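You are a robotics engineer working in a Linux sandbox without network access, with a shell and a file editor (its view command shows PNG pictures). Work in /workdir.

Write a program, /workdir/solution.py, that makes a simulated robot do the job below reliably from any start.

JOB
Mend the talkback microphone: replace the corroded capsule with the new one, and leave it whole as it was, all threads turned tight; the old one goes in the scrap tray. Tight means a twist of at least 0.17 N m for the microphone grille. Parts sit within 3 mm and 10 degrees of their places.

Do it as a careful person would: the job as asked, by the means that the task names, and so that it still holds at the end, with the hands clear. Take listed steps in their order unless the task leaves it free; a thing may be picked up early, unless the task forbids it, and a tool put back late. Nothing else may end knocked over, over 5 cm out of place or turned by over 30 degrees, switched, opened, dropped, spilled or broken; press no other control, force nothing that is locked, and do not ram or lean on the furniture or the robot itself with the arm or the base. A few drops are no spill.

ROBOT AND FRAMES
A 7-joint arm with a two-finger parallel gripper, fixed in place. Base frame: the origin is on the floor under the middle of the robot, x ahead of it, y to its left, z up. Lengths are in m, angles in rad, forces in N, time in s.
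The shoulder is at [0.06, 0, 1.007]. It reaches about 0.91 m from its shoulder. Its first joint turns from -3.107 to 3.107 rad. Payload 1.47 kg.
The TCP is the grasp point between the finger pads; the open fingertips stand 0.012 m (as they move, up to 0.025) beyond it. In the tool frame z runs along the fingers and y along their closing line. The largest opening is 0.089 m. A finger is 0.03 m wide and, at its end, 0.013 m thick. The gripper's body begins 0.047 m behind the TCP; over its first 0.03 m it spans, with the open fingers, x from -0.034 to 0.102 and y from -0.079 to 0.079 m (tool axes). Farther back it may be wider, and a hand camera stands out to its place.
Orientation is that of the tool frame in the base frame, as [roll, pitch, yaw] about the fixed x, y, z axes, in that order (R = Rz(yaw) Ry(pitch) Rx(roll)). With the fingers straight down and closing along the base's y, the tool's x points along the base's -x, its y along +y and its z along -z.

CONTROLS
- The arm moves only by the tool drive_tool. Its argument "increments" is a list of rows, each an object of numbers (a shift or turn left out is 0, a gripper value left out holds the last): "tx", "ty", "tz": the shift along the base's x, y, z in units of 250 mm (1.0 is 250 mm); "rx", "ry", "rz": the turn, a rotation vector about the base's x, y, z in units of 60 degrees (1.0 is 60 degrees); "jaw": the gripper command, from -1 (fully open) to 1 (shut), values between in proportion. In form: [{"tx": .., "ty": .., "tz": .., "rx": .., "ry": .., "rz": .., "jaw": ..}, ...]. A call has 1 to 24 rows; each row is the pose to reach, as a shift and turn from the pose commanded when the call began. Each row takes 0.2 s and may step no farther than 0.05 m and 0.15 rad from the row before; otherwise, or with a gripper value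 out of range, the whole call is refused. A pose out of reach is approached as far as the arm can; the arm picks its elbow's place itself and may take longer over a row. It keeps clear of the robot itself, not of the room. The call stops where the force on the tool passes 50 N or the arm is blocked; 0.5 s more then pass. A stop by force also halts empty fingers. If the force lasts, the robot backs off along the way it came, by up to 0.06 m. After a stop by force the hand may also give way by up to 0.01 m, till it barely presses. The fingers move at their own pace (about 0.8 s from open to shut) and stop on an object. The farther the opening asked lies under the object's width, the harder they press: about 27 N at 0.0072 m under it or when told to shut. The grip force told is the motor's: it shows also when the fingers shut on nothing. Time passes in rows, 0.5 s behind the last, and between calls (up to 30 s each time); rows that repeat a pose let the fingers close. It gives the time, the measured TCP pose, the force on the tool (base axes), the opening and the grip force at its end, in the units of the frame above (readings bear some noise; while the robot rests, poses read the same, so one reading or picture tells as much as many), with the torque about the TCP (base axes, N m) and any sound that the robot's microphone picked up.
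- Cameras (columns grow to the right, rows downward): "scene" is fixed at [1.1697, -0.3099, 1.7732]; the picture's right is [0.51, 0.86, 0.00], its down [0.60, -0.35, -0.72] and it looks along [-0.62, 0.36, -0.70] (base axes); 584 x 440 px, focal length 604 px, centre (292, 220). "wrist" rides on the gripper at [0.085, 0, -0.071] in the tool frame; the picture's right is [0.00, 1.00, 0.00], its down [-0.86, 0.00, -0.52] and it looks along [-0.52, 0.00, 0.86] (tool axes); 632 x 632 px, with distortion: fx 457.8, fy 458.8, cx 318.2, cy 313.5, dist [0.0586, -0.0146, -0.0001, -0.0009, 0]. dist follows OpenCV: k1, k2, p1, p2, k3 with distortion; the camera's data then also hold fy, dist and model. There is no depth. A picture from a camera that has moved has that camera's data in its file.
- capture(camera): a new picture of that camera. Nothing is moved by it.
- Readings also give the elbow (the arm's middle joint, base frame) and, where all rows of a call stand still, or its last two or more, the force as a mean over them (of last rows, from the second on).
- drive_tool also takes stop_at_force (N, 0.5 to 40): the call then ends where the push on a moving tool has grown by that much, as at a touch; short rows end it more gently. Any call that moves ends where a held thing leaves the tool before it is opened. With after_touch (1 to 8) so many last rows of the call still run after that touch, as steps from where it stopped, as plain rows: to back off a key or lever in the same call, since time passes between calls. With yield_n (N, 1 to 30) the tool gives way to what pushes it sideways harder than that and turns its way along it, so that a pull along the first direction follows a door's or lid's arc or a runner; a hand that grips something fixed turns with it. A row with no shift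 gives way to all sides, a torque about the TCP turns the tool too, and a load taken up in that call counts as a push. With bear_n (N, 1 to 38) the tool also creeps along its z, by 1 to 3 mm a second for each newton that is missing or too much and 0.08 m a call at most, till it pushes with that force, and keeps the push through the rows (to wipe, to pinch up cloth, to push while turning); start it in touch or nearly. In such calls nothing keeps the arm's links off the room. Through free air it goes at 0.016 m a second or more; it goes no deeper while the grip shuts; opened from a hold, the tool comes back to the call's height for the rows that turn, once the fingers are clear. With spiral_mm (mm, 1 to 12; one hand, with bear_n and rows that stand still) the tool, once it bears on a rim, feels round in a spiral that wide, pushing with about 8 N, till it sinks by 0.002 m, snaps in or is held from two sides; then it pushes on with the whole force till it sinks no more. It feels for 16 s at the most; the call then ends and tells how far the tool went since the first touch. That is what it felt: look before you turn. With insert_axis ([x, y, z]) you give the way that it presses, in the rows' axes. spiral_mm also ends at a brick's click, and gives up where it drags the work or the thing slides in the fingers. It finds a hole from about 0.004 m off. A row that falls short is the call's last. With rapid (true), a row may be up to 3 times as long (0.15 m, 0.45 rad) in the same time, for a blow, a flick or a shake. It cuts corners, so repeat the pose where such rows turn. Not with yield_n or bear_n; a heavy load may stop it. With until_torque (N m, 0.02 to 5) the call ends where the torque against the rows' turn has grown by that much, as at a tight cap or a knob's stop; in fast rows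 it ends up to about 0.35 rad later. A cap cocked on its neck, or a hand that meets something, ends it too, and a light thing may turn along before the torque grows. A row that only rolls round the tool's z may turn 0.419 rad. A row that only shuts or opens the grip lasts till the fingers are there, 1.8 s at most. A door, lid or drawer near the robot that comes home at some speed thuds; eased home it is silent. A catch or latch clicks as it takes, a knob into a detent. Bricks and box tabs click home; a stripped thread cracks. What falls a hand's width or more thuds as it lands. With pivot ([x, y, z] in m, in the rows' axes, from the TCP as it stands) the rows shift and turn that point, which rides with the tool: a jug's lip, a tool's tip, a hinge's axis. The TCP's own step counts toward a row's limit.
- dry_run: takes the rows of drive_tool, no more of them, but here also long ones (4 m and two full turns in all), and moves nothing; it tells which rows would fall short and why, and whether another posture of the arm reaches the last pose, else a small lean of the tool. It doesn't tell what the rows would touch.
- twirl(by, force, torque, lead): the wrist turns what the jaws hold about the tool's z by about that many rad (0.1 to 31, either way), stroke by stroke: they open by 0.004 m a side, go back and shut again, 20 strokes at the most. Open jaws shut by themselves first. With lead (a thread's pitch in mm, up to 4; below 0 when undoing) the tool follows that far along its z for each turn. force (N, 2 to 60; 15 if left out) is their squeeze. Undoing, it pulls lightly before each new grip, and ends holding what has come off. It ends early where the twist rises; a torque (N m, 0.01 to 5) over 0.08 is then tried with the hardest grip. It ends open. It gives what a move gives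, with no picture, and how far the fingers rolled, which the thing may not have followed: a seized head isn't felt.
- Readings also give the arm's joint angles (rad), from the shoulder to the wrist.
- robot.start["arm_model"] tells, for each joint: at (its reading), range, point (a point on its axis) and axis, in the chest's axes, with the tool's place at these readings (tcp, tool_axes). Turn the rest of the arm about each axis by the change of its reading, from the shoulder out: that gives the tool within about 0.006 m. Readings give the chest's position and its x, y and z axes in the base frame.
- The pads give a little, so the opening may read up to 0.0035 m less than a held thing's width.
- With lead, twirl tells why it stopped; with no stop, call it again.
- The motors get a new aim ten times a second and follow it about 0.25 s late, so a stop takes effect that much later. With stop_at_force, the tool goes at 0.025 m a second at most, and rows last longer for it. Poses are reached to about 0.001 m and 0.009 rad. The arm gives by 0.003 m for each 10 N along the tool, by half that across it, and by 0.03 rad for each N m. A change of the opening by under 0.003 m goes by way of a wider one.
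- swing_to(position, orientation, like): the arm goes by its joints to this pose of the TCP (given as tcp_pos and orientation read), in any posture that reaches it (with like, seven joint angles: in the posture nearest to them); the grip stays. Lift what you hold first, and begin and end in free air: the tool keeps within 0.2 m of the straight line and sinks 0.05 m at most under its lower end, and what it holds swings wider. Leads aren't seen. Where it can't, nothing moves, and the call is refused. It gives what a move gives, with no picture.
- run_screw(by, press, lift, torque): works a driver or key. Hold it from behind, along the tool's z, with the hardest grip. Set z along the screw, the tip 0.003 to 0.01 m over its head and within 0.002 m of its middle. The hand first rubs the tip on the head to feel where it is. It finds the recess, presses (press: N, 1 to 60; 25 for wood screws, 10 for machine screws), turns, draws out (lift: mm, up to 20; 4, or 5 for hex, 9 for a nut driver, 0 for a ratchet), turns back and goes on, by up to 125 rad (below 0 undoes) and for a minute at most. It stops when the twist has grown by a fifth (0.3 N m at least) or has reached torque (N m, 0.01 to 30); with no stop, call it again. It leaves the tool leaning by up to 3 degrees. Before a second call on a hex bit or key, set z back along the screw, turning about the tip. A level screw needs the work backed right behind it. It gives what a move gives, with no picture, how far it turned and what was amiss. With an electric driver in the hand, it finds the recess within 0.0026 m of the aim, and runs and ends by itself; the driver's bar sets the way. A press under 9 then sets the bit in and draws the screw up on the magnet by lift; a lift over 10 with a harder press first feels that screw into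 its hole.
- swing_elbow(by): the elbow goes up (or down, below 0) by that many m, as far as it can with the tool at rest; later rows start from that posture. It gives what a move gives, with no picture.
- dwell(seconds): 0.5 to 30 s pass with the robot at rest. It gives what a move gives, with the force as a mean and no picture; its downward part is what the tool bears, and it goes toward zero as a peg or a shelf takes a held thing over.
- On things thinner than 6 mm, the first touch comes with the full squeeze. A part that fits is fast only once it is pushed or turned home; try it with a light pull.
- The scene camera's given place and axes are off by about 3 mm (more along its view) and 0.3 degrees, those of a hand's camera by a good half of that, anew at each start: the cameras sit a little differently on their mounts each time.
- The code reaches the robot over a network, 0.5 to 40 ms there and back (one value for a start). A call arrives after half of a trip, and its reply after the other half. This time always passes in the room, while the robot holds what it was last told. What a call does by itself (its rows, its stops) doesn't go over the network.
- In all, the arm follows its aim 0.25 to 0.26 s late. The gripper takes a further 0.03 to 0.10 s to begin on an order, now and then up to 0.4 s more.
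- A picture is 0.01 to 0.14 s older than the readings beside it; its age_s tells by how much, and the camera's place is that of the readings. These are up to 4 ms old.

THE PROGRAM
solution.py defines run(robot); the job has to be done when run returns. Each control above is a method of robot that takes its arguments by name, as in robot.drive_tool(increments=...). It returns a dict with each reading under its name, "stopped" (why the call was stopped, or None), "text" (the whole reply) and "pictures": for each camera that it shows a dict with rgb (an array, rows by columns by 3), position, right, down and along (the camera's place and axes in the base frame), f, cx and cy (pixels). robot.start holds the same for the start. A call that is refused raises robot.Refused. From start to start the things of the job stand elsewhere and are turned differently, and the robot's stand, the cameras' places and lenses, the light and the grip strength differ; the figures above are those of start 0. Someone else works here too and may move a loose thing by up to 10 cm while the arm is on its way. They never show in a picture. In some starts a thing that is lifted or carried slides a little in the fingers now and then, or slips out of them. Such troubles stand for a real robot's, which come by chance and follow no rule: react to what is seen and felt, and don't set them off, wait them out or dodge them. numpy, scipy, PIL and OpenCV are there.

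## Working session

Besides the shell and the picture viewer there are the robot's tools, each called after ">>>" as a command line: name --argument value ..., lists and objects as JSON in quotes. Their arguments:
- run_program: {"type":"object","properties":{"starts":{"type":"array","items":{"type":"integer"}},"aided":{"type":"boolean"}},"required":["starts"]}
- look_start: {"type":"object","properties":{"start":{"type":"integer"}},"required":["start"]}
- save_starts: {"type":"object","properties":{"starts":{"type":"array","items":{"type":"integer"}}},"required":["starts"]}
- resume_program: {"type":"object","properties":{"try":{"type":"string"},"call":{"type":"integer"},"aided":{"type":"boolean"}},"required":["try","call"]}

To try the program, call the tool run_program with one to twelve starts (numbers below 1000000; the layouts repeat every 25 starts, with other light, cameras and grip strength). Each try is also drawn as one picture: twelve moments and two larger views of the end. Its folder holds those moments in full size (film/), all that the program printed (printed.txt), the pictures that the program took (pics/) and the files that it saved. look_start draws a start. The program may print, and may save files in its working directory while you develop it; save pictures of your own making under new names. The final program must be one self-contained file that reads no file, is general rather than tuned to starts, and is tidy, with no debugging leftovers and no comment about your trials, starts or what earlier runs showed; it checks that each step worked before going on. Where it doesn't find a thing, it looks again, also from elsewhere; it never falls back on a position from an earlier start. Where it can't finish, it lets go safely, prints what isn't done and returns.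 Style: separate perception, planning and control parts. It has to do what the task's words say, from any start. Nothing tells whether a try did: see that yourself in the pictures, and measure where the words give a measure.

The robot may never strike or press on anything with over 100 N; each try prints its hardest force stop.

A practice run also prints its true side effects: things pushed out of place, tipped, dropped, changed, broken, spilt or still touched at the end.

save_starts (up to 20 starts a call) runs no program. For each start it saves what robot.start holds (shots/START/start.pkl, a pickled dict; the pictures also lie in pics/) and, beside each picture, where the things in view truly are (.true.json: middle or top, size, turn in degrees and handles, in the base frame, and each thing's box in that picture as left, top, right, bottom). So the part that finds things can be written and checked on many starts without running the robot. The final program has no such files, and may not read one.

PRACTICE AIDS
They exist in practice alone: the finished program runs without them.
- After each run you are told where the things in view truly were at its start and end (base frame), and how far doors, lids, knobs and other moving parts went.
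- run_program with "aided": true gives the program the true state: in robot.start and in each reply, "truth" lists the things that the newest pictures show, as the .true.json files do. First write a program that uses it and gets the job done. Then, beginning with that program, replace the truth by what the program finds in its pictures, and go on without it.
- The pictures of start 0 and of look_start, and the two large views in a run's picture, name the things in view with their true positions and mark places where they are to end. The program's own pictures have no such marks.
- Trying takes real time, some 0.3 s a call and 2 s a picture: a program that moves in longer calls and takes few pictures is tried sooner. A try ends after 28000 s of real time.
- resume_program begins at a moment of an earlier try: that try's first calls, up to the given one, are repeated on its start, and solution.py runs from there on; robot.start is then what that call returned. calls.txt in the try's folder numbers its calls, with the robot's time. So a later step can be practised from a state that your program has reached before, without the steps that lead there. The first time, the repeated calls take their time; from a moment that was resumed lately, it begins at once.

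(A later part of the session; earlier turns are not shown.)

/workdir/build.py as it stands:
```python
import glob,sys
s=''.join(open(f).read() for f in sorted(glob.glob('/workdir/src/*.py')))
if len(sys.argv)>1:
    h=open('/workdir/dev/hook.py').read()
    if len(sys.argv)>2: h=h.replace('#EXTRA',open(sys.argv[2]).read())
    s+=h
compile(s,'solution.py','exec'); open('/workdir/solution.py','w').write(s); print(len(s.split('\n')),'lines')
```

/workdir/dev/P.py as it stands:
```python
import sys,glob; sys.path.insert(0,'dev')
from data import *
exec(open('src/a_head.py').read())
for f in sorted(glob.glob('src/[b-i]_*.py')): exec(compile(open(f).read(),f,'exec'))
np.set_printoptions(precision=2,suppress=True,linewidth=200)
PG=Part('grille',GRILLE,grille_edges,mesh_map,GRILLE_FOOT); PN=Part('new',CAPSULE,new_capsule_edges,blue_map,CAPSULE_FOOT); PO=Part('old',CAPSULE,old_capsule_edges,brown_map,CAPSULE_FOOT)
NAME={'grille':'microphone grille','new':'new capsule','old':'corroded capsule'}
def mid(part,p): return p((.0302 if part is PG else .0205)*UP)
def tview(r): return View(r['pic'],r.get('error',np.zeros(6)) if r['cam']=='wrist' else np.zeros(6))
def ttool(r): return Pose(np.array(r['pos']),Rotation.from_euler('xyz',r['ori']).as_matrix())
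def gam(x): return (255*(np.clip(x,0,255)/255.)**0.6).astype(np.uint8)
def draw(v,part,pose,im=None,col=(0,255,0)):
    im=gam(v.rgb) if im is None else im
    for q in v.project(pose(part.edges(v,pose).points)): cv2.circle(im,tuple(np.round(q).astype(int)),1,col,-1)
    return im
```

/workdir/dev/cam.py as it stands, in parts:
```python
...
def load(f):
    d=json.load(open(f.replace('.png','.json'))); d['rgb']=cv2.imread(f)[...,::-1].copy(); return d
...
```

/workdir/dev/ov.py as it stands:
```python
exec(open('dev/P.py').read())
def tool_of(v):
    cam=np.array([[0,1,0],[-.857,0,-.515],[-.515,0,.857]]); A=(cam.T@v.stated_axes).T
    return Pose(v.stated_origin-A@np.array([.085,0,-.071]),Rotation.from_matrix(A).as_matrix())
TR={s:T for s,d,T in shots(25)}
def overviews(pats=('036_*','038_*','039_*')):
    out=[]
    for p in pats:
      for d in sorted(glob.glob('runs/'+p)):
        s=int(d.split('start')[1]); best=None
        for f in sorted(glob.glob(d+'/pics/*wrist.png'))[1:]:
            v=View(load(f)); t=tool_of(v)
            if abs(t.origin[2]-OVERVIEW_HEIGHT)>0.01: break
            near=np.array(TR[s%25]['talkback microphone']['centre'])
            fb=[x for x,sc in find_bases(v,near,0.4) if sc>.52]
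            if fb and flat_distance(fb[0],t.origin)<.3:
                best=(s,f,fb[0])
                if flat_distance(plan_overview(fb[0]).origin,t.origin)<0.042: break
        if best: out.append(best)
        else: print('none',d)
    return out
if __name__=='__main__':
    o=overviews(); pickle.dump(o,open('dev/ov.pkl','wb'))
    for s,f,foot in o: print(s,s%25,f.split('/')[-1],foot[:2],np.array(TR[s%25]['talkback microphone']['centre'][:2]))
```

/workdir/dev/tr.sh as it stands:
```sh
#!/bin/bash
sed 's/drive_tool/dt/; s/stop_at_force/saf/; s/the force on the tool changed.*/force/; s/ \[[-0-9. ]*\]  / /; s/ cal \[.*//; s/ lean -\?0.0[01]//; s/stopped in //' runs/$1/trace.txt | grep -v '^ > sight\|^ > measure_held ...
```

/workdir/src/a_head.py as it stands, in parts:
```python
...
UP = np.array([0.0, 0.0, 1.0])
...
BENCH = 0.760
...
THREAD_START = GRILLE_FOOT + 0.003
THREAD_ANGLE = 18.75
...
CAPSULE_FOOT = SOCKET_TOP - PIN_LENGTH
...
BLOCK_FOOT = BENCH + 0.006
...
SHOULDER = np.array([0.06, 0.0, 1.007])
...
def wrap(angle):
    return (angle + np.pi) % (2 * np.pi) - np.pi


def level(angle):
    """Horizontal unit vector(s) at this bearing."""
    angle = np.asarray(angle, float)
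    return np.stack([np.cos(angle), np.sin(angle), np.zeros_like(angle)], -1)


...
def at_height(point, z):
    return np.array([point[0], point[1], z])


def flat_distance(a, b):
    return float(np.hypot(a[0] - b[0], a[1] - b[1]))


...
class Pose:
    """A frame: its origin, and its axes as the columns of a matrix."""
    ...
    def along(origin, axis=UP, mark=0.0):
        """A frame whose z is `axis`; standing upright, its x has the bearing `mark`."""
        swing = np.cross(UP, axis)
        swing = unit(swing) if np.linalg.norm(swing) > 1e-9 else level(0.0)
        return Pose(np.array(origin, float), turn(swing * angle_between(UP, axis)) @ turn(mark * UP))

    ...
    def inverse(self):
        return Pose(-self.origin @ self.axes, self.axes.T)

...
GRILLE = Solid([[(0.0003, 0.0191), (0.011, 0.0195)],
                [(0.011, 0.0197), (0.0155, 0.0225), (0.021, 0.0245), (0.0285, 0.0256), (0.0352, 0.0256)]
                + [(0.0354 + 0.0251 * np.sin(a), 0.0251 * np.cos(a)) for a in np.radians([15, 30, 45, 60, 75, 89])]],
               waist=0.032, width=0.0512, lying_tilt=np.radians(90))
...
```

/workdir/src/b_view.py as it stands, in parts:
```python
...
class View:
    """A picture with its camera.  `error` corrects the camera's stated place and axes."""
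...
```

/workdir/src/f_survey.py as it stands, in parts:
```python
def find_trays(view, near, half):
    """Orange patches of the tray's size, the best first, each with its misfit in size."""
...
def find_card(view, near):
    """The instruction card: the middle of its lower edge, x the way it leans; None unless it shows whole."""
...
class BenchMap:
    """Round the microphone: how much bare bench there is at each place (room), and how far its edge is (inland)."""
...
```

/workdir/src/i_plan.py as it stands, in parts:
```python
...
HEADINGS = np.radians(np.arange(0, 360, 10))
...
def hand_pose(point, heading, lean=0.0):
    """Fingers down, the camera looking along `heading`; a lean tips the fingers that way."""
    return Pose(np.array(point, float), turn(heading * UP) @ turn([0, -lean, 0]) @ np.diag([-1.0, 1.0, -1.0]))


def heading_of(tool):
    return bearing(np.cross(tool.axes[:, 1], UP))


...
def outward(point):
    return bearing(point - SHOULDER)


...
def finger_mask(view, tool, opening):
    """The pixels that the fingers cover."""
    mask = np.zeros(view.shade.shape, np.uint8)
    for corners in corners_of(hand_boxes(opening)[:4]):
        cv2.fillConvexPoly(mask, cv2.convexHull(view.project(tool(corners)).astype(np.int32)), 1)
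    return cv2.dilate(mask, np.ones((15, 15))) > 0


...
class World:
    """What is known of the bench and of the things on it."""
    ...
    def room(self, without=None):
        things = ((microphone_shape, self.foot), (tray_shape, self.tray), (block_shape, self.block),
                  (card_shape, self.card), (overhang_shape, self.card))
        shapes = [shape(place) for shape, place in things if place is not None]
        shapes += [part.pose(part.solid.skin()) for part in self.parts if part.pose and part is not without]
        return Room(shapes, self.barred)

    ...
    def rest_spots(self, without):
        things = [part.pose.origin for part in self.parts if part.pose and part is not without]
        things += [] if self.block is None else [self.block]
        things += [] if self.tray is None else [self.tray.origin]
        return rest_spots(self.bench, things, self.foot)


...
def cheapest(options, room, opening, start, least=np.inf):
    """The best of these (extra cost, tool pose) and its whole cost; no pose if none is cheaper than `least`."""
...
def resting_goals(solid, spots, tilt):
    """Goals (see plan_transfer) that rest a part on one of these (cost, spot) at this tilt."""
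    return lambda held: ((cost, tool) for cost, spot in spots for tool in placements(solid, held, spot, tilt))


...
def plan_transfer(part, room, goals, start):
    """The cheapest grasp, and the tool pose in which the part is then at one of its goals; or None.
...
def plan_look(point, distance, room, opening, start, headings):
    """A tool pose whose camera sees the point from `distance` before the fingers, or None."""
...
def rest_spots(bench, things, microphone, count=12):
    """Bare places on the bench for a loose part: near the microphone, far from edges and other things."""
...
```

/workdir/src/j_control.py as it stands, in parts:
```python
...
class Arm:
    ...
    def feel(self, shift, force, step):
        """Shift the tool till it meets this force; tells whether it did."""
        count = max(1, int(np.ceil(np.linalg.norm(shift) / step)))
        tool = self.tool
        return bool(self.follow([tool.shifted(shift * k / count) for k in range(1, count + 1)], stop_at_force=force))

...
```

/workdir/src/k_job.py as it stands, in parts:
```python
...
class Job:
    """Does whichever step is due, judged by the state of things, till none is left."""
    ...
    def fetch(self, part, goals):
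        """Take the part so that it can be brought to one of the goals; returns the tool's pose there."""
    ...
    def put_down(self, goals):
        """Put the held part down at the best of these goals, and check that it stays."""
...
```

>>> run_program --starts '[30,31,44300,9,29]' --aided true

```text
start 30: the program ran to its end; ended at 427 s after 313 calls; force stops 0; side effects: none; picture: runs/047_start30/film.png
truly, at the start (base frame, m): talkback microphone middle [0.567, 0.272, 0.812], turned -88.0 degrees; new capsule middle [0.417, 0.345, 0.786], turned -92.0 degrees; microphone grille middle [0.567, 0.272, 0.884], turned -88.0 degrees; talk scrap top [0.463, 0.126, 0.764], turned -67.0 degrees; white capsule block middle [0.417, 0.345, 0.767], turned -112.0 degrees; scrap tray middle [0.463, 0.126, 0.773], turned -67.0 degrees
truly, at the end (base frame, m): talkback microphone middle [0.567, 0.272, 0.812], turned -88.0 degrees; microphone grille middle [0.567, 0.272, 0.884], turned -96.0 degrees; corroded capsule middle [0.464, 0.13, 0.784], turned -104.0 degrees; talk scrap top [0.464, 0.126, 0.764], turned -67.0 degrees; white capsule block middle [0.417, 0.345, 0.767], turned -112.0 degrees; scrap tray middle [0.464, 0.126, 0.773], turned -67.0 degrees; tester key middle [0.788, 0.315, 0.782], slid to -0.0 (shut 0.0, open 0.002); battery tester middle [0.8, 0.34, 0.775], turned 0.0 degrees; duster middle [0.762, 0.142, 0.76]; charger switch middle [0.778, 0.528, 0.789], turned to -12.0 degrees (shut -12.0, open 12.0); desk lamp middle [0.921, 0.15, 0.988], turned -120.0 degrees
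truly, parts that move: spring contact slides from 0 (shut) to 3 (open) mm: -0 at the start, -0 to -0 on the way, -0 at the end; tester key slides from 0 (shut) to 2 (open) mm: -0 at the start, -0 to -0 on the way, -0 at the end; charger switch turns from -12 (shut) to 12 (open) degrees: -12 at the start, -12 to -12 on the way, -12 at the end
CAST -1
Done; the grille is tight at 0.27 N m.
surve take_ scrap plug_ put_o screw T 0.27 turned 19.0 sim 427 cpu 10 pics 27

start 31: the program ran to its end; ended at 414 s after 291 calls; force stops 0; side effects: none; picture: runs/047_start31/film.png
truly, at the start (base frame, m): talkback microphone middle [0.554, 0.234, 0.812], turned -92.0 degrees; new capsule middle [0.585, 0.424, 0.786], turned -86.0 degrees; microphone grille middle [0.554, 0.234, 0.884], turned -92.0 degrees; talk scrap top [0.515, 0.093, 0.764], turned -89.0 degrees; white capsule block middle [0.585, 0.424, 0.767], turned -106.0 degrees
truly, at the end (base frame, m): talkback microphone middle [0.554, 0.234, 0.812], turned -92.0 degrees; microphone grille middle [0.554, 0.234, 0.884], turned -91.0 degrees; corroded capsule middle [0.518, 0.096, 0.784], turned -132.0 degrees; talk scrap top [0.515, 0.093, 0.764], turned -89.0 degrees; scrap tray middle [0.515, 0.093, 0.773], turned -89.0 degrees; white capsule block middle [0.585, 0.424, 0.767], turned -106.0 degrees; duster middle [0.812, 0.142, 0.76]; battery tester middle [0.85, 0.34, 0.775], turned 0.0 degrees
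truly, parts that move: tester key slides from 0 (shut) to 2 (open) mm: -0 at the start, -0 to -0 on the way, -0 at the end; charger switch turns from -12 (shut) to 12 (open) degrees: -12 at the start, -12 to -12 on the way, -12 at the end; spring contact slides from 0 (shut) to 3 (open) mm: -0 at the start, -0 to -0 on the way, -0 at the end
CAST -1
Trouble: the grille is not where it was
Done; the grille is tight at 0.27 N m.
surve take_ scrap plug_ put_o searc put_o screw T 0.27 turned 18.9 sim 414 cpu 11 pics 26

start 44300: the program ran to its end; ended at 359 s after 247 calls; force stops 0; side effects: none; picture: runs/047_start44300/film.png
truly, at the start (base frame, m): talkback microphone middle [0.57, 0.253, 0.812], turned -106.0 degrees; new capsule middle [0.547, 0.399, 0.786], turned -32.0 degrees; microphone grille middle [0.57, 0.253, 0.884], turned -106.0 degrees; talk scrap top [0.53, 0.109, 0.764], turned -88.0 degrees; scrap tray middle [0.53, 0.109, 0.773], turned -88.0 degrees; white capsule block middle [0.547, 0.399, 0.767], turned -52.0 degrees
truly, at the end (base frame, m): talkback microphone middle [0.57, 0.253, 0.812], turned -106.0 degrees; microphone grille middle [0.57, 0.253, 0.884], turned -105.0 degrees; corroded capsule middle [0.531, 0.113, 0.784], turned -115.0 degrees; talk scrap top [0.53, 0.109, 0.764], turned -88.0 degrees; white capsule block middle [0.547, 0.399, 0.767], turned -52.0 degrees; scrap tray middle [0.53, 0.109, 0.773], turned -88.0 degrees; duster middle [0.812, 0.142, 0.76]; battery tester middle [0.85, 0.34, 0.775], turned 0.0 degrees
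truly, parts that move: tester key slides from 0 (shut) to 2 (open) mm: -0 at the start, -0 to -0 on the way, -0 at the end; spring contact slides from 0 (shut) to 3 (open) mm: -0 at the start, -0 to -0 on the way, -0 at the end; charger switch turns from -12 (shut) to 12 (open) degrees: -12 at the start, -12 to -12 on the way, -12 at the end
CAST -1
Done; the grille is tight at 0.25 N m.
surve take_ scrap plug_ put_o screw T 0.25 turned 18.7 sim 359 cpu 8 pics 23

start 9: the program ran to its end; ended at 362 s after 246 calls; force stops 0; side effects: none; picture: runs/047_start9/film.png
truly, at the start (base frame, m): talkback microphone middle [0.547, 0.263, 0.812], turned -92.0 degrees; new capsule middle [0.489, 0.398, 0.786], turned -69.0 degrees; microphone grille middle [0.547, 0.263, 0.884], turned -92.0 degrees; talk scrap top [0.513, 0.089, 0.764], turned -80.0 degrees; scrap tray middle [0.513, 0.089, 0.773], turned -80.0 degrees
truly, at the end (base frame, m): talkback microphone middle [0.547, 0.263, 0.812], turned -92.0 degrees; microphone grille middle [0.547, 0.263, 0.884], turned -106.0 degrees; corroded capsule middle [0.514, 0.093, 0.784], turned -102.0 degrees; talk scrap top [0.513, 0.089, 0.764], turned -80.0 degrees; white capsule block middle [0.489, 0.398, 0.767], turned -89.0 degrees; scrap tray middle [0.513, 0.089, 0.773], turned -80.0 degrees; tester key middle [0.838, 0.315, 0.782], slid to -0.0 (shut 0.0, open 0.002); duster middle [0.812, 0.142, 0.76]; battery tester middle [0.85, 0.34, 0.775], turned 0.0 degrees
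truly, parts that move: spring contact slides from 0 (shut) to 3 (open) mm: -0 at the start, -0 to -0 on the way, -0 at the end; tester key slides from 0 (shut) to 2 (open) mm: -0 at the start, -0 to -0 on the way, -0 at the end; charger switch turns from -12 (shut) to 12 (open) degrees: -12 at the start, -12 to -12 on the way, -12 at the end
CAST 1
Done; the grille is tight at 0.24 N m.
surve take_ scrap plug_ put_o screw T 0.24 turned 18.7 sim 362 cpu 7 pics 21

start 29: the program ran to its end; ended at 376 s after 243 calls; force stops 0; side effects: none; picture: runs/047_start29/film.png
truly, at the start (base frame, m): talkback microphone middle [0.703, 0.213, 0.812], turned -63.0 degrees; new capsule middle [0.725, 0.385, 0.786], turned -53.0 degrees; microphone grille middle [0.703, 0.213, 0.884], turned -63.0 degrees; talk scrap top [0.689, 0.035, 0.764], turned -105.0 degrees
truly, at the end (base frame, m): talkback microphone middle [0.704, 0.213, 0.812], turned -63.0 degrees; microphone grille middle [0.704, 0.213, 0.884], turned -62.0 degrees; corroded capsule middle [0.692, 0.039, 0.784], turned -83.0 degrees; talk scrap top [0.689, 0.035, 0.764], turned -105.0 degrees; white capsule block middle [0.725, 0.385, 0.767], turned -73.0 degrees; scrap tray middle [0.689, 0.035, 0.773], turned -105.0 degrees; tester key middle [0.988, 0.265, 0.782], slid to -0.0 (shut 0.0, open 0.002); duster middle [0.962, 0.092, 0.76]; battery tester middle [1.0, 0.29, 0.775], turned 0.0 degrees; charger switch middle [0.978, 0.478, 0.789], turned to -12.0 degrees (shut -12.0, open 12.0)
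truly, parts that move: tester key slides from 0 (shut) to 2 (open) mm: -0 at the start, -0 to -0 on the way, -0 at the end; charger switch turns from -12 (shut) to 12 (open) degrees: -12 at the start, -12 to -12 on the way, -12 at the end; spring contact slides from 0 (shut) to 3 (open) mm: -0 at the start, -0 to -0 on the way, -0 at the end
CAST 1
Done; the grille is tight at 0.27 N m.
surve take_ scrap plug_ put_o screw T 0.27 turned 18.8 sim 376 cpu 8 pics 21
```

```bash
cd /workdir; cat > dev/t_far.py <<'E'
import sys
exec(open('dev/ov.py').read().split("if __name__")[0])
O=overviews(('046_*',))
for s,f,foot in O[:12]:
    v=View(load(f)); t=tool_of(v); T=TR[s%25]
    b=BenchMap(v,foot,finger_mask(v,t,.089))
    w=World(); w.foot=foot; w.bench=b; w.card=find_card(v,foot)
    tr=[x for x,m in find_trays(v,foot,.35) if m<.025]; w.tray=tr[0] if tr else None
    w.block=np.array(T['new capsule']['centre']); w.new.pose=Pose.along(at_height(w.block,BLOCK_FOOT)); w.old.pose=Pose.along(at_height(foot,CAPSULE_FOOT))
    start=hand_pose(at_height(foot,.895),outward(foot)+5.73); held=start.inverse()*Pose.along(at_height(foot,THREAD_START))
    c,goal=cheapest(resting_goals(GRILLE,w.rest_spots(w.grille),0)(held),w.room(),GRILLE.width+.018,start)
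    w.new.pose,w.old.pose=w.old.pose,None
    def on_neck(held):
        neck = at_height(w.foot, THREAD_START)
        return [(3 * abs(wrap(off)), Pose.along(neck, UP, THREAD_ANGLE + off) * held.inverse()) for off in HEADINGS]
    out=[]
    for k in range(8):
        p=at_height(goal.origin,BENCH)+.1*level(outward(goal.origin)+k*np.pi/4)
        x,y=((p-b.plan.corner)[:2]/.003).astype(int)
        w.grille.pose=None
        if b.inland[y,x]<.02 or flat_distance(p,foot)<.088 or flat_distance(p,w.block)<.055 or flat_distance(p,w.tray.origin)<.08: out.append('   -   '); continue
        l1=plan_look(at_height(p,BENCH+.02),.1,w.room(),.089,t,HEADINGS)
        l2=l1 and plan_look(at_height(p,BENCH+.02),.1,w.room(),.089,l1,[o for o in HEADINGS if 1<abs(wrap(o-heading_of(l1)))<2.2])
        w.grille.pose=Pose.along(p)
        pl=plan_transfer(w.grille,w.room(w.grille),on_neck,t)
        out.append('%.2f%s%s%s'%(flat_distance(p,SHOULDER),'L' if l1 else '!','L' if l2 else '!','G' if pl else '!'))
    print(s,s%25,'r %.3f'%flat_distance(goal.origin,SHOULDER),*out,flush=True)
E
python3 dev/t_far.py
```

```text
40516 16 r 0.704 0.80LLG 0.78LLG 0.71LLG    -       -       -    0.71LLG 0.78LLG
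41718 18 r 0.683    -    0.76LLG 0.69LLG    -       -       -       -    0.76LLG
42921 21 r 0.535 0.63LLG 0.61LLG 0.54LLG 0.47LLG 0.43LLG 0.47LLG    -       -   
43112 12 r 0.590    -    0.66LLG 0.60LLG 0.52LLG    -       -    0.60LLG    -   
44300 0 r 0.664 0.76LLG 0.74LLG    -       -       -       -    0.67LLG 0.74LLG
45501 1 r 0.698 0.80LLG 0.77LLG    -    0.63LLG    -       -    0.70LLG 0.77LLG
46702 2 r 0.709 0.81LLG 0.78LLG 0.72LLG    -       -       -    0.72LLG 0.78LLG
47903 3 r 0.676 0.78LLG 0.75LLG 0.68LLG    -       -       -    0.68LLG 0.75LLG
48104 4 r 0.665    -       -    0.67LLG    -       -       -       -       -   
49305 5 r 0.622 0.72LLG 0.70LLG 0.63LLG 0.56LLG 0.52LLG    -       -    0.70LLG
50506 6 r 0.645 0.75LLG 0.72LLG    -    0.58LLG    -       -    0.65LLG 0.72LLG
51707 7 r 0.688 0.79LLG 0.76LLG    -       -       -       -    0.70LLG 0.76LLG
```

```bash
cd /workdir; cat > dev/x_far.py <<'E'
_to = Job.take_off
def _far(s, grille):
    _to(s, grille)
    if _S.get('far'): return
    _S['far'] = 1
    old, b = grille.pose, s.world.bench
    for k in (0, 0.5, -0.5, 1, -1):
        p = at_height(old.origin, BENCH) + .1 * level(outward(old.origin) + k * np.pi / 4)
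        x, y = ((p - b.plan.corner)[:2] / .003).astype(int)
        if b.room[y, x] > .025: break
    print('MOVED to r %.3f' % flat_distance(p, SHOULDER))
    goals = resting_goals(GRILLE, [(0, p)], 0)
    s.fetch(grille, goals); s.put_down(goals)
    grille.pose, grille.last_seen = old, old.origin
_far.__name__ = 'take_off'
Job.take_off = _far
E
python3 build.py dev dev/x_far.py
```

```text
2267 lines
```

>>> run_program --starts '[16,2,1,7,17,18]' --aided true

```text
start 16: the program ran to its end; ended at 552 s after 376 calls; force stops 0; side effects: none; picture: runs/048_start16/film.png
truly, at the start (base frame, m): talkback microphone middle [0.644, 0.171, 0.812], turned -79.0 degrees; new capsule middle [0.637, 0.311, 0.786], turned -81.0 degrees; microphone grille middle [0.644, 0.171, 0.884], turned -79.0 degrees; talk scrap top [0.653, 0.015, 0.764], turned -71.0 degrees
truly, at the end (base frame, m): talkback microphone middle [0.644, 0.172, 0.812], turned -79.0 degrees; microphone grille middle [0.644, 0.172, 0.884], turned -84.0 degrees; corroded capsule middle [0.656, 0.015, 0.784], turned -127.0 degrees; talk scrap top [0.654, 0.015, 0.764], turned -71.0 degrees; white capsule block middle [0.637, 0.311, 0.767], turned -101.0 degrees; scrap tray middle [0.654, 0.015, 0.773], turned -71.0 degrees; duster middle [0.962, 0.042, 0.76]
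truly, parts that move: tester key slides from 0 (shut) to 2 (open) mm: -0 at the start, -0 to -0 on the way, -0 at the end; spring contact slides from 0 (shut) to 3 (open) mm: -0 at the start, -0 to -0 on the way, -0 at the end; charger switch turns from -12 (shut) to 12 (open) degrees: -12 at the start, -12 to -12 on the way, -12 at the end
MOVED to r 0.800
Trouble: the grille is not where it was
Trouble: the grille does not go down to its thread
Done; the grille is tight at 0.27 N m.
surve take_ scrap plug_ put_o searc put_o put_o screw T 0.27 turned 18.6 sim 552 cpu 17 pics 33

start 2: the program ran to its end; ended at 551 s after 388 calls; force stops 0; side effects: none; picture: runs/048_start2/film.png
truly, at the start (base frame, m): talkback microphone middle [0.317, 0.573, 0.812], turned -42.0 degrees; new capsule middle [0.182, 0.634, 0.786], turned -38.0 degrees; microphone grille middle [0.317, 0.573, 0.884], turned -42.0 degrees; talk scrap top [0.382, 0.442, 0.764], turned -56.0 degrees
truly, at the end (base frame, m): talkback microphone middle [0.317, 0.574, 0.812], turned -43.0 degrees; microphone grille middle [0.317, 0.574, 0.884], turned -25.0 degrees; corroded capsule middle [0.384, 0.443, 0.784], turned -62.0 degrees; talk scrap top [0.382, 0.442, 0.764], turned -56.0 degrees; scrap tray middle [0.382, 0.442, 0.773], turned -56.0 degrees; white capsule block middle [0.181, 0.634, 0.767], turned -58.0 degrees; tester key middle [0.476, 0.78, 0.782], slid to -0.0 (shut 0.0, open 0.002); battery tester middle [0.467, 0.806, 0.775], turned 45.0 degrees; duster middle [0.58, 0.639, 0.76]; charger switch middle [0.319, 0.923, 0.789], turned to -12.0 degrees (shut -12.0, open 12.0)
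truly, parts that move: tester key slides from 0 (shut) to 2 (open) mm: -0 at the start, -0 to -0 on the way, -0 at the end; charger switch turns from -12 (shut) to 12 (open) degrees: -12 at the start, -12 to -12 on the way, -12 at the end; spring contact slides from 0 (shut) to 3 (open) mm: -0 at the start, -0 to -0 on the way, -0 at the end
MOVED to r 0.801
Trouble: the grille is not where it was
Trouble: the grille does not go down to its thread
Done; the grille is tight at 0.28 N m.
surve take_ scrap plug_ put_o searc put_o put_o screw T 0.28 turned 18.9 sim 551 cpu 17 pics 32

start 1: the program ran to its end; ended at 467 s after 314 calls; force stops 0; side effects: none; picture: runs/048_start1/film.png
truly, at the start (base frame, m): talkback microphone middle [0.622, 0.204, 0.812], turned -122.0 degrees; new capsule middle [0.636, 0.364, 0.786], turned -101.0 degrees; microphone grille middle [0.622, 0.204, 0.884], turned -122.0 degrees; talk scrap top [0.613, 0.032, 0.764], turned -93.0 degrees
truly, at the end (base frame, m): talkback microphone middle [0.623, 0.204, 0.812], turned -122.0 degrees; microphone grille middle [0.623, 0.204, 0.884], turned -130.0 degrees; corroded capsule middle [0.615, 0.034, 0.784], turned -82.0 degrees; talk scrap top [0.613, 0.032, 0.764], turned -93.0 degrees; white capsule block middle [0.636, 0.364, 0.767], turned -121.0 degrees; scrap tray middle [0.613, 0.032, 0.773], turned -93.0 degrees; tester key middle [0.938, 0.265, 0.782], slid to -0.0 (shut 0.0, open 0.002); duster middle [0.912, 0.092, 0.76]; battery tester middle [0.95, 0.29, 0.775], turned 0.0 degrees
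truly, parts that move: tester key slides from 0 (shut) to 2 (open) mm: -0 at the start, -0 to -0 on the way, -0 at the end; charger switch turns from -12 (shut) to 12 (open) degrees: -12 at the start, -12 to -12 on the way, -12 at the end; spring contact slides from 0 (shut) to 3 (open) mm: -0 at the start, -0 to -0 on the way, -0 at the end
MOVED to r 0.799
Trouble: the grille is not where it was
Done; the grille is tight at 0.27 N m.
surve take_ scrap plug_ put_o searc put_o screw T 0.27 turned 18.9 sim 467 cpu 14 pics 29

start 7: the program ran to its end; ended at 577 s after 367 calls; force stops 0; side effects: none; picture: runs/048_start7/film.png
truly, at the start (base frame, m): talkback microphone middle [0.626, 0.175, 0.812], turned -103.0 degrees; new capsule middle [0.625, 0.313, 0.786], turned -59.0 degrees; microphone grille middle [0.626, 0.175, 0.884], turned -103.0 degrees; talk scrap top [0.556, 0.0, 0.764], turned -98.0 degrees; scrap tray middle [0.556, 0.0, 0.773], turned -98.0 degrees
truly, at the end (base frame, m): talkback microphone middle [0.626, 0.175, 0.812], turned -103.0 degrees; microphone grille middle [0.626, 0.175, 0.884], turned -103.0 degrees; corroded capsule middle [0.559, 0.001, 0.784], turned 167.0 degrees; talk scrap top [0.556, 0.0, 0.764], turned -98.0 degrees; white capsule block middle [0.625, 0.313, 0.767], turned -79.0 degrees; scrap tray middle [0.556, 0.0, 0.773], turned -98.0 degrees; tester key middle [0.888, 0.215, 0.782], slid to -0.0 (shut 0.0, open 0.002); duster middle [0.862, 0.042, 0.76]; battery tester middle [0.9, 0.24, 0.775], turned 0.0 degrees
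truly, parts that move: tester key slides from 0 (shut) to 2 (open) mm: -0 at the start, -0 to -0 on the way, -0 at the end; spring contact slides from 0 (shut) to 3 (open) mm: -0 at the start, -0 to -0 on the way, -0 at the end; charger switch turns from -12 (shut) to 12 (open) degrees: -12 at the start, -12 to -12 on the way, -12 at the end
MOVED to r 0.787
Trouble: the grille is not where it was
Trouble: the grille does not go down to its thread
Done; the grille is tight at 0.26 N m.
surve take_ scrap plug_ put_o searc put_o put_o screw T 0.26 turned 18.7 sim 577 cpu 19 pics 33

start 17: the program ran to its end; ended at 781 s after 496 calls; force stops 0; side effects: none; picture: runs/048_start17/film.png
truly, at the start (base frame, m): talkback microphone middle [0.626, 0.269, 0.812], turned -80.0 degrees; new capsule middle [0.577, 0.397, 0.786], turned -64.0 degrees; microphone grille middle [0.626, 0.269, 0.884], turned -80.0 degrees; talk scrap top [0.575, 0.109, 0.764], turned -82.0 degrees; scrap tray middle [0.575, 0.109, 0.773], turned -82.0 degrees; white capsule block middle [0.577, 0.397, 0.767], turned -84.0 degrees
truly, at the end (base frame, m): talkback microphone middle [0.627, 0.269, 0.812], turned -80.0 degrees; microphone grille middle [0.627, 0.269, 0.884], turned -79.0 degrees; corroded capsule middle [0.577, 0.111, 0.784], turned -120.0 degrees; talk scrap top [0.575, 0.109, 0.764], turned -82.0 degrees; white capsule block middle [0.577, 0.397, 0.767], turned -84.0 degrees; scrap tray middle [0.575, 0.109, 0.773], turned -82.0 degrees; tester key middle [0.888, 0.315, 0.782], slid to -0.0 (shut 0.0, open 0.002); duster middle [0.862, 0.142, 0.76]; battery tester middle [0.9, 0.34, 0.775], turned 0.0 degrees; charger switch middle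 [0.878, 0.528, 0.789], turned to -12.0 degrees (shut -12.0, open 12.0)
truly, parts that move: spring contact slides from 0 (shut) to 3 (open) mm: -0 at the start, -0 to -0 on the way, -0 at the end; tester key slides from 0 (shut) to 2 (open) mm: -0 at the start, -0 to -0 on the way, -0 at the end; charger switch turns from -12 (shut) to 12 (open) degrees: -12 at the start, -12 to -12 on the way, -12 at the end
MOVED to r 0.807
Trouble: the grille is not where it was
Trouble: the grille is nowhere to be seen
Trouble: the grille is nowhere to be seen
Trouble: the grille is nowhere to be seen
Done; the grille is tight at 0.26 N m.
surve take_ scrap plug_ put_o searc searc searc searc put_o screw T 0.26 turned 18.7 sim 780 cpu 42 pics 62

start 18: the program ran to its end; ended at 505 s after 333 calls; force stops 0; side effects: none; picture: runs/048_start18/film.png
truly, at the start (base frame, m): talkback microphone middle [0.641, -0.324, 0.812], turned -132.0 degrees; new capsule middle [0.822, -0.289, 0.786], turned -80.0 degrees; microphone grille middle [0.641, -0.324, 0.884], turned -132.0 degrees; talk scrap top [0.522, -0.437, 0.764], turned -130.0 degrees; scrap tray middle [0.522, -0.437, 0.773], turned -130.0 degrees
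truly, at the end (base frame, m): talkback microphone middle [0.642, -0.324, 0.812], turned -132.0 degrees; microphone grille middle [0.642, -0.324, 0.884], turned -122.0 degrees; corroded capsule middle [0.524, -0.437, 0.784], turned 178.0 degrees; talk scrap top [0.522, -0.437, 0.764], turned -130.0 degrees; scrap tray middle [0.522, -0.437, 0.773], turned -130.0 degrees; white capsule block middle [0.822, -0.289, 0.767], turned -100.0 degrees; tester key middle [0.886, -0.511, 0.782], slid to -0.0 (shut 0.0, open 0.002); duster middle [0.745, -0.615, 0.76]; battery tester middle [0.912, -0.502, 0.775], turned -45.0 degrees
truly, parts that move: tester key slides from 0 (shut) to 2 (open) mm: -0 at the start, -0 to -0 on the way, -0 at the end; charger switch turns from -12 (shut) to 12 (open) degrees: -12 at the start, -12 to -12 on the way, -12 at the end; spring contact slides from 0 (shut) to 3 (open) mm: -0 at the start, -0 to -0 on the way, -0 at the end
MOVED to r 0.783
Trouble: the grille is not where it was
Done; the grille is tight at 0.26 N m.
surve take_ scrap plug_ put_o searc put_o screw T 0.26 turned 18.9 sim 505 cpu 13 pics 27
```

```bash
cd /workdir; for s in 16 7; do grep -v '^   pic\|^ > ' runs/048_start$s/trace.txt | sed 's/drive_tool/dt/; s/stop_at_force/saf/; s/the force on the tool changed.*/force/; s/ \[[-0-9. ]*\]  / /; s/ cal \[.*//; s/stopped in //' | awk '/== put_on/{n++} n==2' | cut -c1-175 | head -48; echo; done
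```

```text
== put_on grille
   317 dt 1  [783.3 252.  872.2] roll 3.75 lean -0.40 F [0.3, -0.3, -0.1] Tz 0.0 w 0.0727   
   318 dt 3  [804.8 279.1 873. ] roll 3.75 lean -0.59 F [-0.1, -0.2, 0.2] Tz 0.0 w 0.0727   
   320 dt 6 {'saf': 8} [804.6 278.5 845.4] roll 3.76 lean -0.61 F [-0.3, -0.1, 1.0] Tz 0.01 w 0.0727 
 < confirm at [807. 282. 761.] tilt 1.7 err [ 0.2 -0.   1.1] tilt* 0 dyaw 175
   323 dt 9 {'saf': 6} [804.5 278.2 801.3] roll 3.76 lean -0.61 F [0.8, 1.0, 0.2] Tz -0.02 w 0.0727 
   325 dt 1  [804.9 278.  802.2] roll 3.76 lean -0.60 F [0.3, -0.2, 0.7] Tz -0.04 w 0.0488   
   327 dt 6 {'saf': 8} [804.8 277.8 814. ] roll 3.76 lean -0.60 F [0.8, 0.6, -0.1] Tz 0.0 w 0.0488 
   wrench [ 0.1 -0.1 -0.3] 0.000
   331 dt 10 {'saf': 8} [804.6 277.7 853.7] roll 3.76 lean -0.60 F [-0.1, 0.4, -1.3] Tz 0.0 w 0.0488 
   336 dt 19  [615.7 145.8 987.5] roll 3.74 lean -0.63 F [0.1, 0.0, -0.6] Tz 0.02 w 0.0484 
   338 dt 7 {'saf': 8} [613.4 146.2 956.5] roll 3.73 lean -0.63 F [0.4, -0.2, -0.4] Tz -0.01 w 0.0484 
 < sight_microphone [643.9 171.7] err [-0.1  0.7] sock [-0.   0.1] -169.1
 < measure_held held [-20.8   0.   37.1] [ 57.7   0.1 -81.7] at [618. 150. 914.] tilt 1.1 err [ 0.1  0.2 -0.7] tilt* 3 dyaw 178
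   340 dt 4  [639.7 168.3 986.2] roll 3.69 lean -0.62 F [0.2, 1.2, -0.3] Tz 0.03 w 0.0484 
   342 dt 7 {'saf': 8} [640.4 169.1 952.5] roll 3.69 lean -0.61 F [-0.9, 0.0, -0.8] Tz -0.02 w 0.0484 
   343 dt 1  [640.8 168.2 943.4] roll 3.69 lean -0.61 F [1.3, 1.0, 0.2] Tz 0.02 w 0.0484   
   344 dt 1  [640.7 168.3 942.6] roll 3.69 lean -0.62 F [0.7, -0.2, -0.8] Tz -0.03 w 0.0484   
   345 dt 1  [641.  169.  943.7] roll 3.69 lean -0.62 F [-0.2, -0.4, -0.5] Tz -0.02 w 0.0484   
   345 dt 1  [640.1 169.2 943.7] roll 3.68 lean -0.61 F [0.1, -0.2, -0.2] Tz 0.01 w 0.0484   
   346 dt 1  [640.2 169.3 943.7] roll 3.69 lean -0.61 F [-0.2, 0.2, -0.7] Tz -0.02 w 0.0484   
   347 dt 1  [640.2 169.1 943.6] roll 3.69 lean -0.61 F [-0.5, 0.1, -0.7] Tz 0.01 w 0.0484   
   351 dt 17 {'saf': 3} [639.7 169.1 910.4] roll 3.69 lean -0.61 F [-0.3, 0.2, -0.9] Tz 0.02 w 0.0484 
   351 dt 1  [639.4 168.7 909.9] roll 3.69 lean -0.62 F [0.3, -0.2, -0.2] Tz -0.02 w 0.0484   
   352 dt 1  [640.4 168.7 911.3] roll 3.69 lean -0.61 F [0.2, -0.5, -2.0] Tz -0.01 w 0.0484   
   354 dt 17 {'saf': 3} [640.8 168.1 906.6] roll 3.69 lean -0.61 F [-0.7, 0.2, -0.4] Tz 0.04 w 0.0484 row 6: force
   356 dt 11 {'saf': 9} [640.4 169.2 957.8] roll 3.69 lean -0.61 F [0.9, -0.5, -0.8] Tz -0.01 w 0.0484 
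   358 dt 4  [615.4 148.7 987.1] roll 3.72 lean -0.62 F [0.1, -0.4, -0.7] Tz -0.03 w 0.0484 
   360 dt 7 {'saf': 8} [615.7 146.  958.9] roll 3.73 lean -0.62 F [0.8, 0.8, -0.3] Tz -0.01 w 0.0484 
 < sight_microphone [643.9 171.8] err [-0.1  0.8] sock [-0.   0.1] -169.1
 < measure_held held [-20.5   0.   37.4] [ 56.9   0.3 -82.2] at [619. 149. 917.] tilt 0.7 err [ 0.2 -0.2 -0.1] tilt* 2 dyaw 178
   363 dt 4  [641.3 168.8 988.5] roll 3.68 lean -0.60 F [-0.4, 0.1, -0.5] Tz -0.02 w 0.0484 
   365 dt 8 {'saf': 8} [639.7 168.9 952.9] roll 3.69 lean -0.61 F [-0.4, -0.7, -0.8] Tz 0.03 w 0.0484 
   366 dt 1  [639.9 169.6 943.2] roll 3.69 lean -0.60 F [-0.1, -0.4, -0.5] Tz 0.01 w 0.0484   
   366 dt 1  [640.2 169.  943.3] roll 3.69 lean -0.61 F [0.2, 1.3, 0.3] Tz -0.02 w 0.0484   
   370 dt 17 {'saf': 3} [641.6 168.5 910.8] roll 3.69 lean -0.61 F [0.5, 1.0, -1.2] Tz 0.02 w 0.0484 
   371 dt 1  [639.6 169.7 910.9] roll 3.68 lean -0.60 F [-0.8, 0.5, -1.5] Tz 0.0 w 0.0484   
   372 dt 1  [640.5 168.2 910.3] roll 3.69 lean -0.61 F [0.4, 0.0, -1.0] Tz -0.01 w 0.0484   
   372 dt 1  [640.8 168.7 910.3] roll 3.68 lean -0.60 F [-0.1, 0.1, -0.3] Tz -0.03 w 0.0484   
   373 dt 1  [640.  169.4 910. ] roll 3.69 lean -0.61 F [-0.2, -1.4, -0.2] Tz -0.01 w 0.0484   
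   374 dt 1  [639.9 169.9 910.2] roll 3.68 lean -0.61 F [0.2, -0.1, -0.5] Tz 0.04 w 0.0484   
   374 dt 1  [640.5 169.1 910.9] roll 3.69 lean -0.60 F [-0.5, 0.0, -0.3] Tz 0.0 w 0.0484   
   376 dt 17 {'saf': 3} [640.4 169.3 906.5] roll 3.69 lean -0.60 F [0.4, -0.4, 0.0] Tz -0.01 w 0.0484 row 6: force
   379 dt 11 {'saf': 9} [641.9 168.1 957.8] roll 3.70 lean -0.60 F [-0.6, -0.3, 0.0] Tz -0.01 w 0.0482 
   380 dt 4  [614.7 148.6 988.7] roll 3.72 lean -0.60 F [-0.7, -0.4, -0.1] Tz -0.02 w 0.0482 
   382 dt 7 {'saf': 8} [615.1 147.1 958.1] roll 3.73 lean -0.61 F [0.0, -0.2, -0.8] Tz 0.02 w 0.0482 
 < sight_microphone [643.9 171.6] err [-0.1  0.6] sock [-0.   0.1] -169.1
 < measure_held held [-20.4   0.1  37.6] [ 53.5   0.  -84.5] at [619. 150. 916.] tilt 2.8 err [-0.   0.   0.1] tilt* 6 dyaw 178

== put_on grille
   341 dt 1  [764.3 244.9 862.4] roll 4.00 lean -0.60 F [0.0, 0.5, -0.2] Tz 0.02 w 0.0726   
   343 dt 8  [711.8 261.  883.3] roll 3.30 lean -0.40 F [-0.8, 0.2, 0.1] Tz -0.01 w 0.0726 
   347 dt 18 {'saf': 8} [789.7 289.6 845. ] roll 3.30 lean -0.40 F [0.3, -0.3, 0.4] Tz 0.0 w 0.0726 
 < confirm at [791. 292. 760.] tilt 1.3 err [-0.4  0.8 -0.1] tilt* 0 dyaw -165
   352 dt 9 {'saf': 6} [788.2 289.3 801.5] roll 3.30 lean -0.40 F [-0.3, -0.2, 0.5] Tz 0.02 w 0.0726 
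   354 dt 1  [788.2 289.2 801.6] roll 3.31 lean -0.40 F [0.3, -0.1, -0.1] Tz -0.01 w 0.0497   
   356 dt 6 {'saf': 8} [788.8 289.9 812.9] roll 3.31 lean -0.40 F [0.5, -1.2, -1.3] Tz -0.01 w 0.0497 
   wrench [-0.2 -0.6 -0.2] 0.005
   360 dt 10 {'saf': 8} [787.1 289.8 852.8] roll 3.31 lean -0.40 F [0.2, 0.7, -0.3] Tz -0.02 w 0.0497 
   366 dt 22  [456.3 130.5 987.2] roll 2.77 lean -0.42 F [0.0, 1.2, -1.1] Tz -0.02 w 0.0497 
   371 dt 22 {'saf': 8} [554.3 163.7 965.8] roll 2.79 lean -0.42 F [-0.6, 0.1, -0.5] Tz 0.0 w 0.0497 
   373 dt 7 {'saf': 8} [587.9 173.2 958.5] roll 2.80 lean -0.42 F [0.7, 0.3, -0.7] Tz 0.01 w 0.0497 
 < sight_microphone [625.  175.6] err [-1.   0.6] sock [0.1 0.2] 166.9
 < measure_held held [-16.5   0.2  41.2] [ 42.6  -0.3 -90.5] at [589. 173. 914.] tilt 1.4 err [-2.1  0.1 -2.6] tilt* 1 dyaw -165
   376 dt 4  [623.1 176.6 988.4] roll 2.83 lean -0.43 F [-0.2, 0.0, -0.5] Tz 0.0 w 0.0497 
   378 dt 7 {'saf': 8} [620.6 175.7 953.9] roll 2.82 lean -0.44 F [-0.1, -0.4, -1.3] Tz -0.03 w 0.0497 
   379 dt 1  [621.2 176.5 945.7] roll 2.83 lean -0.44 F [0.2, 0.0, -0.5] Tz 0.0 w 0.0497   
   379 dt 1  [623.1 174.8 945.6] roll 2.82 lean -0.45 F [0.0, -1.0, -0.1] Tz 0.0 w 0.0497   
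   380 dt 1  [622.2 175.6 945.4] roll 2.82 lean -0.44 F [0.2, 0.3, -0.2] Tz 0.0 w 0.0497   
   382 dt 17 {'saf': 3} [622.9 175.5 938.1] roll 2.82 lean -0.44 F [0.3, -0.1, -0.6] Tz -0.03 w 0.0497 row 5: force
   384 dt 11 {'saf': 9} [622.4 175.9 989.1] roll 2.82 lean -0.44 F [0.5, 0.3, 0.4] Tz 0.03 w 0.0497 
   386 dt 3  [588.4 175.  988.9] roll 2.80 lean -0.44 F [0.7, 0.0, -2.0] Tz 0.02 w 0.0497   
   387 dt 6 {'saf': 8} [590.3 173.4 959.7] roll 2.80 lean -0.44 F [-0.6, -0.3, -0.5] Tz 0.0 w 0.0497 
 < sight_microphone [624.8 175.8] err [-1.2  0.8] sock [0.1 0.2] 166.9
 < measure_held held [-20.1  -0.1  37.2] [ 57.6  -0.6 -81.7] at [588. 174. 917.] tilt 9.8 err [-1.9 -0.  -1. ] tilt* 3 dyaw -165
   392 dt 4  [618.7 174.2 989.6] roll 2.80 lean -0.61 F [0.0, 0.5, 0.0] Tz 0.03 w 0.0497 
   394 dt 8 {'saf': 8} [620.2 175.3 951.8] roll 2.79 lean -0.62 F [0.9, -0.1, -1.5] Tz 0.02 w 0.0497 
   394 dt 1  [619.7 175.8 944.1] roll 2.80 lean -0.61 F [0.4, 0.3, 0.1] Tz -0.04 w 0.0497   
   395 dt 1  [619.9 175.  943.8] roll 2.80 lean -0.61 F [1.0, 0.1, -0.3] Tz 0.01 w 0.0497   
   396 dt 17 {'saf': 3} [620.6 175.6 941.9] roll 2.80 lean -0.61 F [0.2, 1.1, 0.2] Tz 0.02 w 0.0497 row 2: force
   399 dt 11 {'saf': 9} [621.3 174.9 994.5] roll 2.81 lean -0.61 F [0.7, 0.0, -0.3] Tz 0.0 w 0.0497 
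   400 dt 3  [586.7 174.5 993.7] roll 2.76 lean -0.61 F [-0.8, -0.2, 0.0] Tz -0.01 w 0.0497   
   402 dt 8 {'saf': 8} [586.5 174.9 958. ] roll 2.77 lean -0.61 F [0.1, 0.5, -0.1] Tz -0.01 w 0.0497 
 < sight_microphone [624.9 175.9] err [-1.1  0.9] sock [0.1 0.2] 166.9
 < measure_held held [-22.2   0.1  36.4] [ 61.3  -0.8 -79. ] at [589. 175. 915.] tilt 3.0 err [-2.3  0.4 -2.4] tilt* 12 dyaw -165
   405 dt 4  [621.3 174.9 989.3] roll 2.79 lean -0.66 F [0.3, 0.6, 0.2] Tz 0.01 w 0.0497 
   407 dt 8 {'saf': 8} [618.5 175.6 950.7] roll 2.79 lean -0.65 F [0.2, 0.8, -0.6] Tz 0.01 w 0.0497 
   408 dt 1  [620.8 176.1 943.2] roll 2.80 lean -0.66 F [0.7, 0.2, -0.4] Tz 0.02 w 0.0497   
   409 dt 1  [620.3 175.1 942.9] roll 2.79 lean -0.66 F [-0.1, 0.5, -1.0] Tz -0.04 w 0.0497   
   410 dt 17 {'saf': 3} [620.5 174.9 942.1] roll 2.79 lean -0.66 F [-0.2, 0.4, 0.0] Tz -0.02 w 0.0497 row 3: force
   413 dt 11 {'saf': 9} [620.8 175.9 993.6] roll 2.79 lean -0.66 F [-0.9, -0.1, -1.1] Tz 0.03 w 0.0497 
 !  put_on the grille does not go down to its thread
   415 dt 9  [606.6  77.9 994. ] roll 4.10 lean -0.67 F [0.4, 0.0, -0.5] Tz 0.04 w 0.0497 
   420 dt 22 {'saf': 8} [607.8  76.6 885.9] roll 4.10 lean -0.66 F [0.1, -0.5, 0.8] Tz 0.01 w 0.0497 
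   423 dt 11 {'saf': 8} [607.2  76.6 831.9] roll 4.10 lean -0.66 F [-0.6, -0.2, 0.2] Tz 0.02 w 0.0497 
   424 dt 1  [607.4  76.9 832.6] roll 4.10 lean -0.66 F [0.0, 0.2, -0.8] Tz -0.03 w 0.0497   
   427 dt 20 {'saf': 3} [607.2  77.8 804. ] roll 4.10 lean -0.66 F [0.7, 0.1, -0.3] Tz 0.02 w 0.0497 row 16: force
```

```bash
cd /workdir; W=130 dev/tr.sh 048_start17 | awk '/== put_on/{n++} n==1' | grep -v ' dt 1 \|swing' | head -70
```

```text
== put_on grille
   277 dt 12  [666.9 360.4 948.9] roll 4.05 lean -0.20 F [0.3, -1.0, -0.4] Tz -0.01 w 0.0733 
   281 dt 21 {'saf': 8} [664.9 362.5 847.1] roll 4.05 lean -0.20 F [0.1, 0.3, -0.1] Tz 0.0 w 0.0733 
 > confirm grille
   pic 23
 !  confirm the grille is not where it was
 !  put_on the grille is not where it was
   286 dt 12 {'saf': 12} [666.2 362.7 907.5] roll 4.06 lean -0.20 F [0.2, 0.3, -0.4] Tz 0.01 w 0.0733 
== search grille
   292 dt 22  [ 436.9  227.2 1099. ] roll 5.69 F [0.1, 0.5, -0.3] Tz -0.03 w 0.0888 
   296 dt 16 {'saf': 8} [ 506.2  266.5 1100.4] roll 5.68 F [0.0, -0.1, 0.1] Tz 0.0 w 0.0888 
   pic 24
 > inspect grille
   304 dt 22  [ 666.8  364.7 1100.2] roll 3.39 lean -0.36 F [0.3, -0.1, -0.1] Tz 0.0 w 0.0888 
   305 dt 2  [ 686.2  376.4 1100.9] roll 3.12 lean -0.40 F [-0.3, -0.1, 0.1] Tz -0.01 w 0.0888   
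   310 dt 22 {'saf': 8} [702.  385.  992.7] roll 3.12 lean -0.40 F [0.5, -0.2, 0.8] Tz 0.0 w 0.0888 
   315 dt 22 {'saf': 8} [718.  394.5 886.6] roll 3.12 lean -0.40 F [1.0, 0.0, -0.6] Tz 0.0 w 0.0888 
   316 dt 3 {'saf': 8} [721.1 396.6 871.9] roll 3.12 lean -0.40 F [0.2, -0.2, 0.3] Tz 0.03 w 0.0888   
   pic 25
 !  inspect there is no place to look from
   322 dt 12 {'saf': 12} [721.7 395.9 931.3] roll 3.12 lean -0.40 F [0.4, -1.0, -0.7] Tz -0.03 w 0.0888 
   324 dt 10  [ 616.1  374.8 1015.2] roll 2.25 lean -0.20 F [-0.7, -0.6, -0.4] Tz -0.01 w 0.0888 
   pic 26
   332 dt 15  [ 654.1  313.2 1014.8] roll 4.03 lean -0.20 F [-0.1, -0.2, -0.4] Tz -0.05 w 0.0888 
   pic 27
 > inspect grille
   336 dt 5  [ 606.8  223.3 1015.8] roll 3.98 F [0.3, 0.7, 0.1] Tz 0.03 w 0.0888 
   341 dt 22 {'saf': 8} [608.2 225.2 907.9] roll 3.98 F [0.0, -0.4, 0.3] Tz -0.02 w 0.0888 
   343 dt 6 {'saf': 8} [608.3 226.  878.9] roll 3.98 F [-0.5, 0.1, 0.1] Tz 0.02 w 0.0888 
   pic 28
   348 dt 11  [568.  218.3 879.5] roll 2.86 lean -0.40 F [0.5, 0.6, -0.2] Tz 0.0 w 0.0888 
   349 dt 2 {'saf': 8} [568.4 217.3 872.4] roll 2.86 lean -0.40 F [0.1, 0.3, 0.0] Tz 0.01 w 0.0888   
   pic 29
 < inspect None
   357 dt 22  [ 606.6  326.4 1014.5] roll 4.69 lean 0.03 F [-0.2, 0.1, 1.2] Tz -0.02 w 0.0888 
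   359 dt 7  [ 616.8  375.8 1015.7] roll 5.39 lean 0.20 F [0.2, -0.5, 0.1] Tz 0.0 w 0.0888 
   pic 30
   368 dt 22  [ 566.2  306.1 1014.5] roll 3.25 lean 0.20 F [0.2, -0.3, 0.1] Tz 0.03 w 0.0888 
   373 dt 21  [ 582.1  275.6 1016.4] roll 0.91 lean 0.20 F [0.1, 0.2, 1.2] Tz 0.0 w 0.0888 
   377 dt 16 {'saf': 8} [ 654.9  313.8 1013.1] roll 0.89 lean 0.20 F [-0.5, -0.3, -0.5] Tz 0.03 w 0.0888 
   pic 31
   384 dt 22  [ 498.4  369.8 1100.6] roll 2.76 lean 0.12 F [-0.8, -0.6, -0.9] Tz 0.01 w 0.0888 
   389 dt 22  [ 343.3  411.2 1100.1] roll 5.04 lean 0.02 F [0.1, 0.0, -0.5] Tz 0.0 w 0.0888 
   391 dt 6  [ 301.9  414.  1100.4] roll 5.68 F [1.0, 0.6, 0.4] Tz 0.02 w 0.0888 
   393 dt 9 {'saf': 8} [ 323.2  447.8 1099.9] roll 5.68 F [0.2, 0.3, 0.3] Tz -0.02 w 0.0888 
   pic 32
   pic 33
   pic 34
 !  search the grille is nowhere to be seen
== search grille
   pic 35
 > inspect grille
   417 dt 22  [ 633.   373.4 1099.7] roll 3.60 lean -0.33 F [0.1, 0.3, 0.3] Tz -0.01 w 0.0888 
   418 dt 4  [ 687.8  375.2 1099.3] roll 3.12 lean -0.41 F [0.0, 0.3, -0.6] Tz 0.01 w 0.0888 
   424 dt 22 {'saf': 8} [704.6 383.5 994.7] roll 3.13 lean -0.39 F [0.0, 0.9, -0.4] Tz 0.03 w 0.0888 
   429 dt 22 {'saf': 8} [720.5 394.1 887.7] roll 3.13 lean -0.39 F [0.7, -1.0, -0.1] Tz 0.0 w 0.0888 
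   430 dt 3 {'saf': 8} [722.7 394.  873.1] roll 3.13 lean -0.39 F [-0.9, -0.2, 0.0] Tz -0.01 w 0.0888   
   pic 36
 !  inspect there is no place to look from
   434 dt 12 {'saf': 12} [722.5 394.2 933.4] roll 3.13 lean -0.39 F [-1.1, -0.4, -0.2] Tz 0.01 w 0.0888 
   437 dt 12  [ 475.   399.  1020.6] roll 2.35 F [-0.1, -0.3, -0.2] Tz 0.01 w 0.0888 
   pic 37
   444 dt 15  [ 473.8  398.9 1019. ] roll 3.93 F [-0.1, 0.6, -0.5] Tz 0.05 w 0.0888 
   pic 38
   450 dt 15  [ 475.   399.5 1020. ] roll 5.50 F [-0.5, 0.1, 0.3] Tz -0.02 w 0.0888 
   pic 39
   458 dt 22  [ 475.4  399.2 1019.8] roll 3.03 F [-0.2, -0.5, 0.4] Tz -0.01 w 0.0888 
   462 dt 19  [ 475.1  400.1 1021. ] roll 0.78 F [-0.1, -0.5, 0.5] Tz -0.02 w 0.0888 
   pic 40
   471 dt 22  [ 358.5  442.  1099.5] roll 2.85 F [-0.4, 0.9, 0.0] Tz -0.01 w 0.0888 
```

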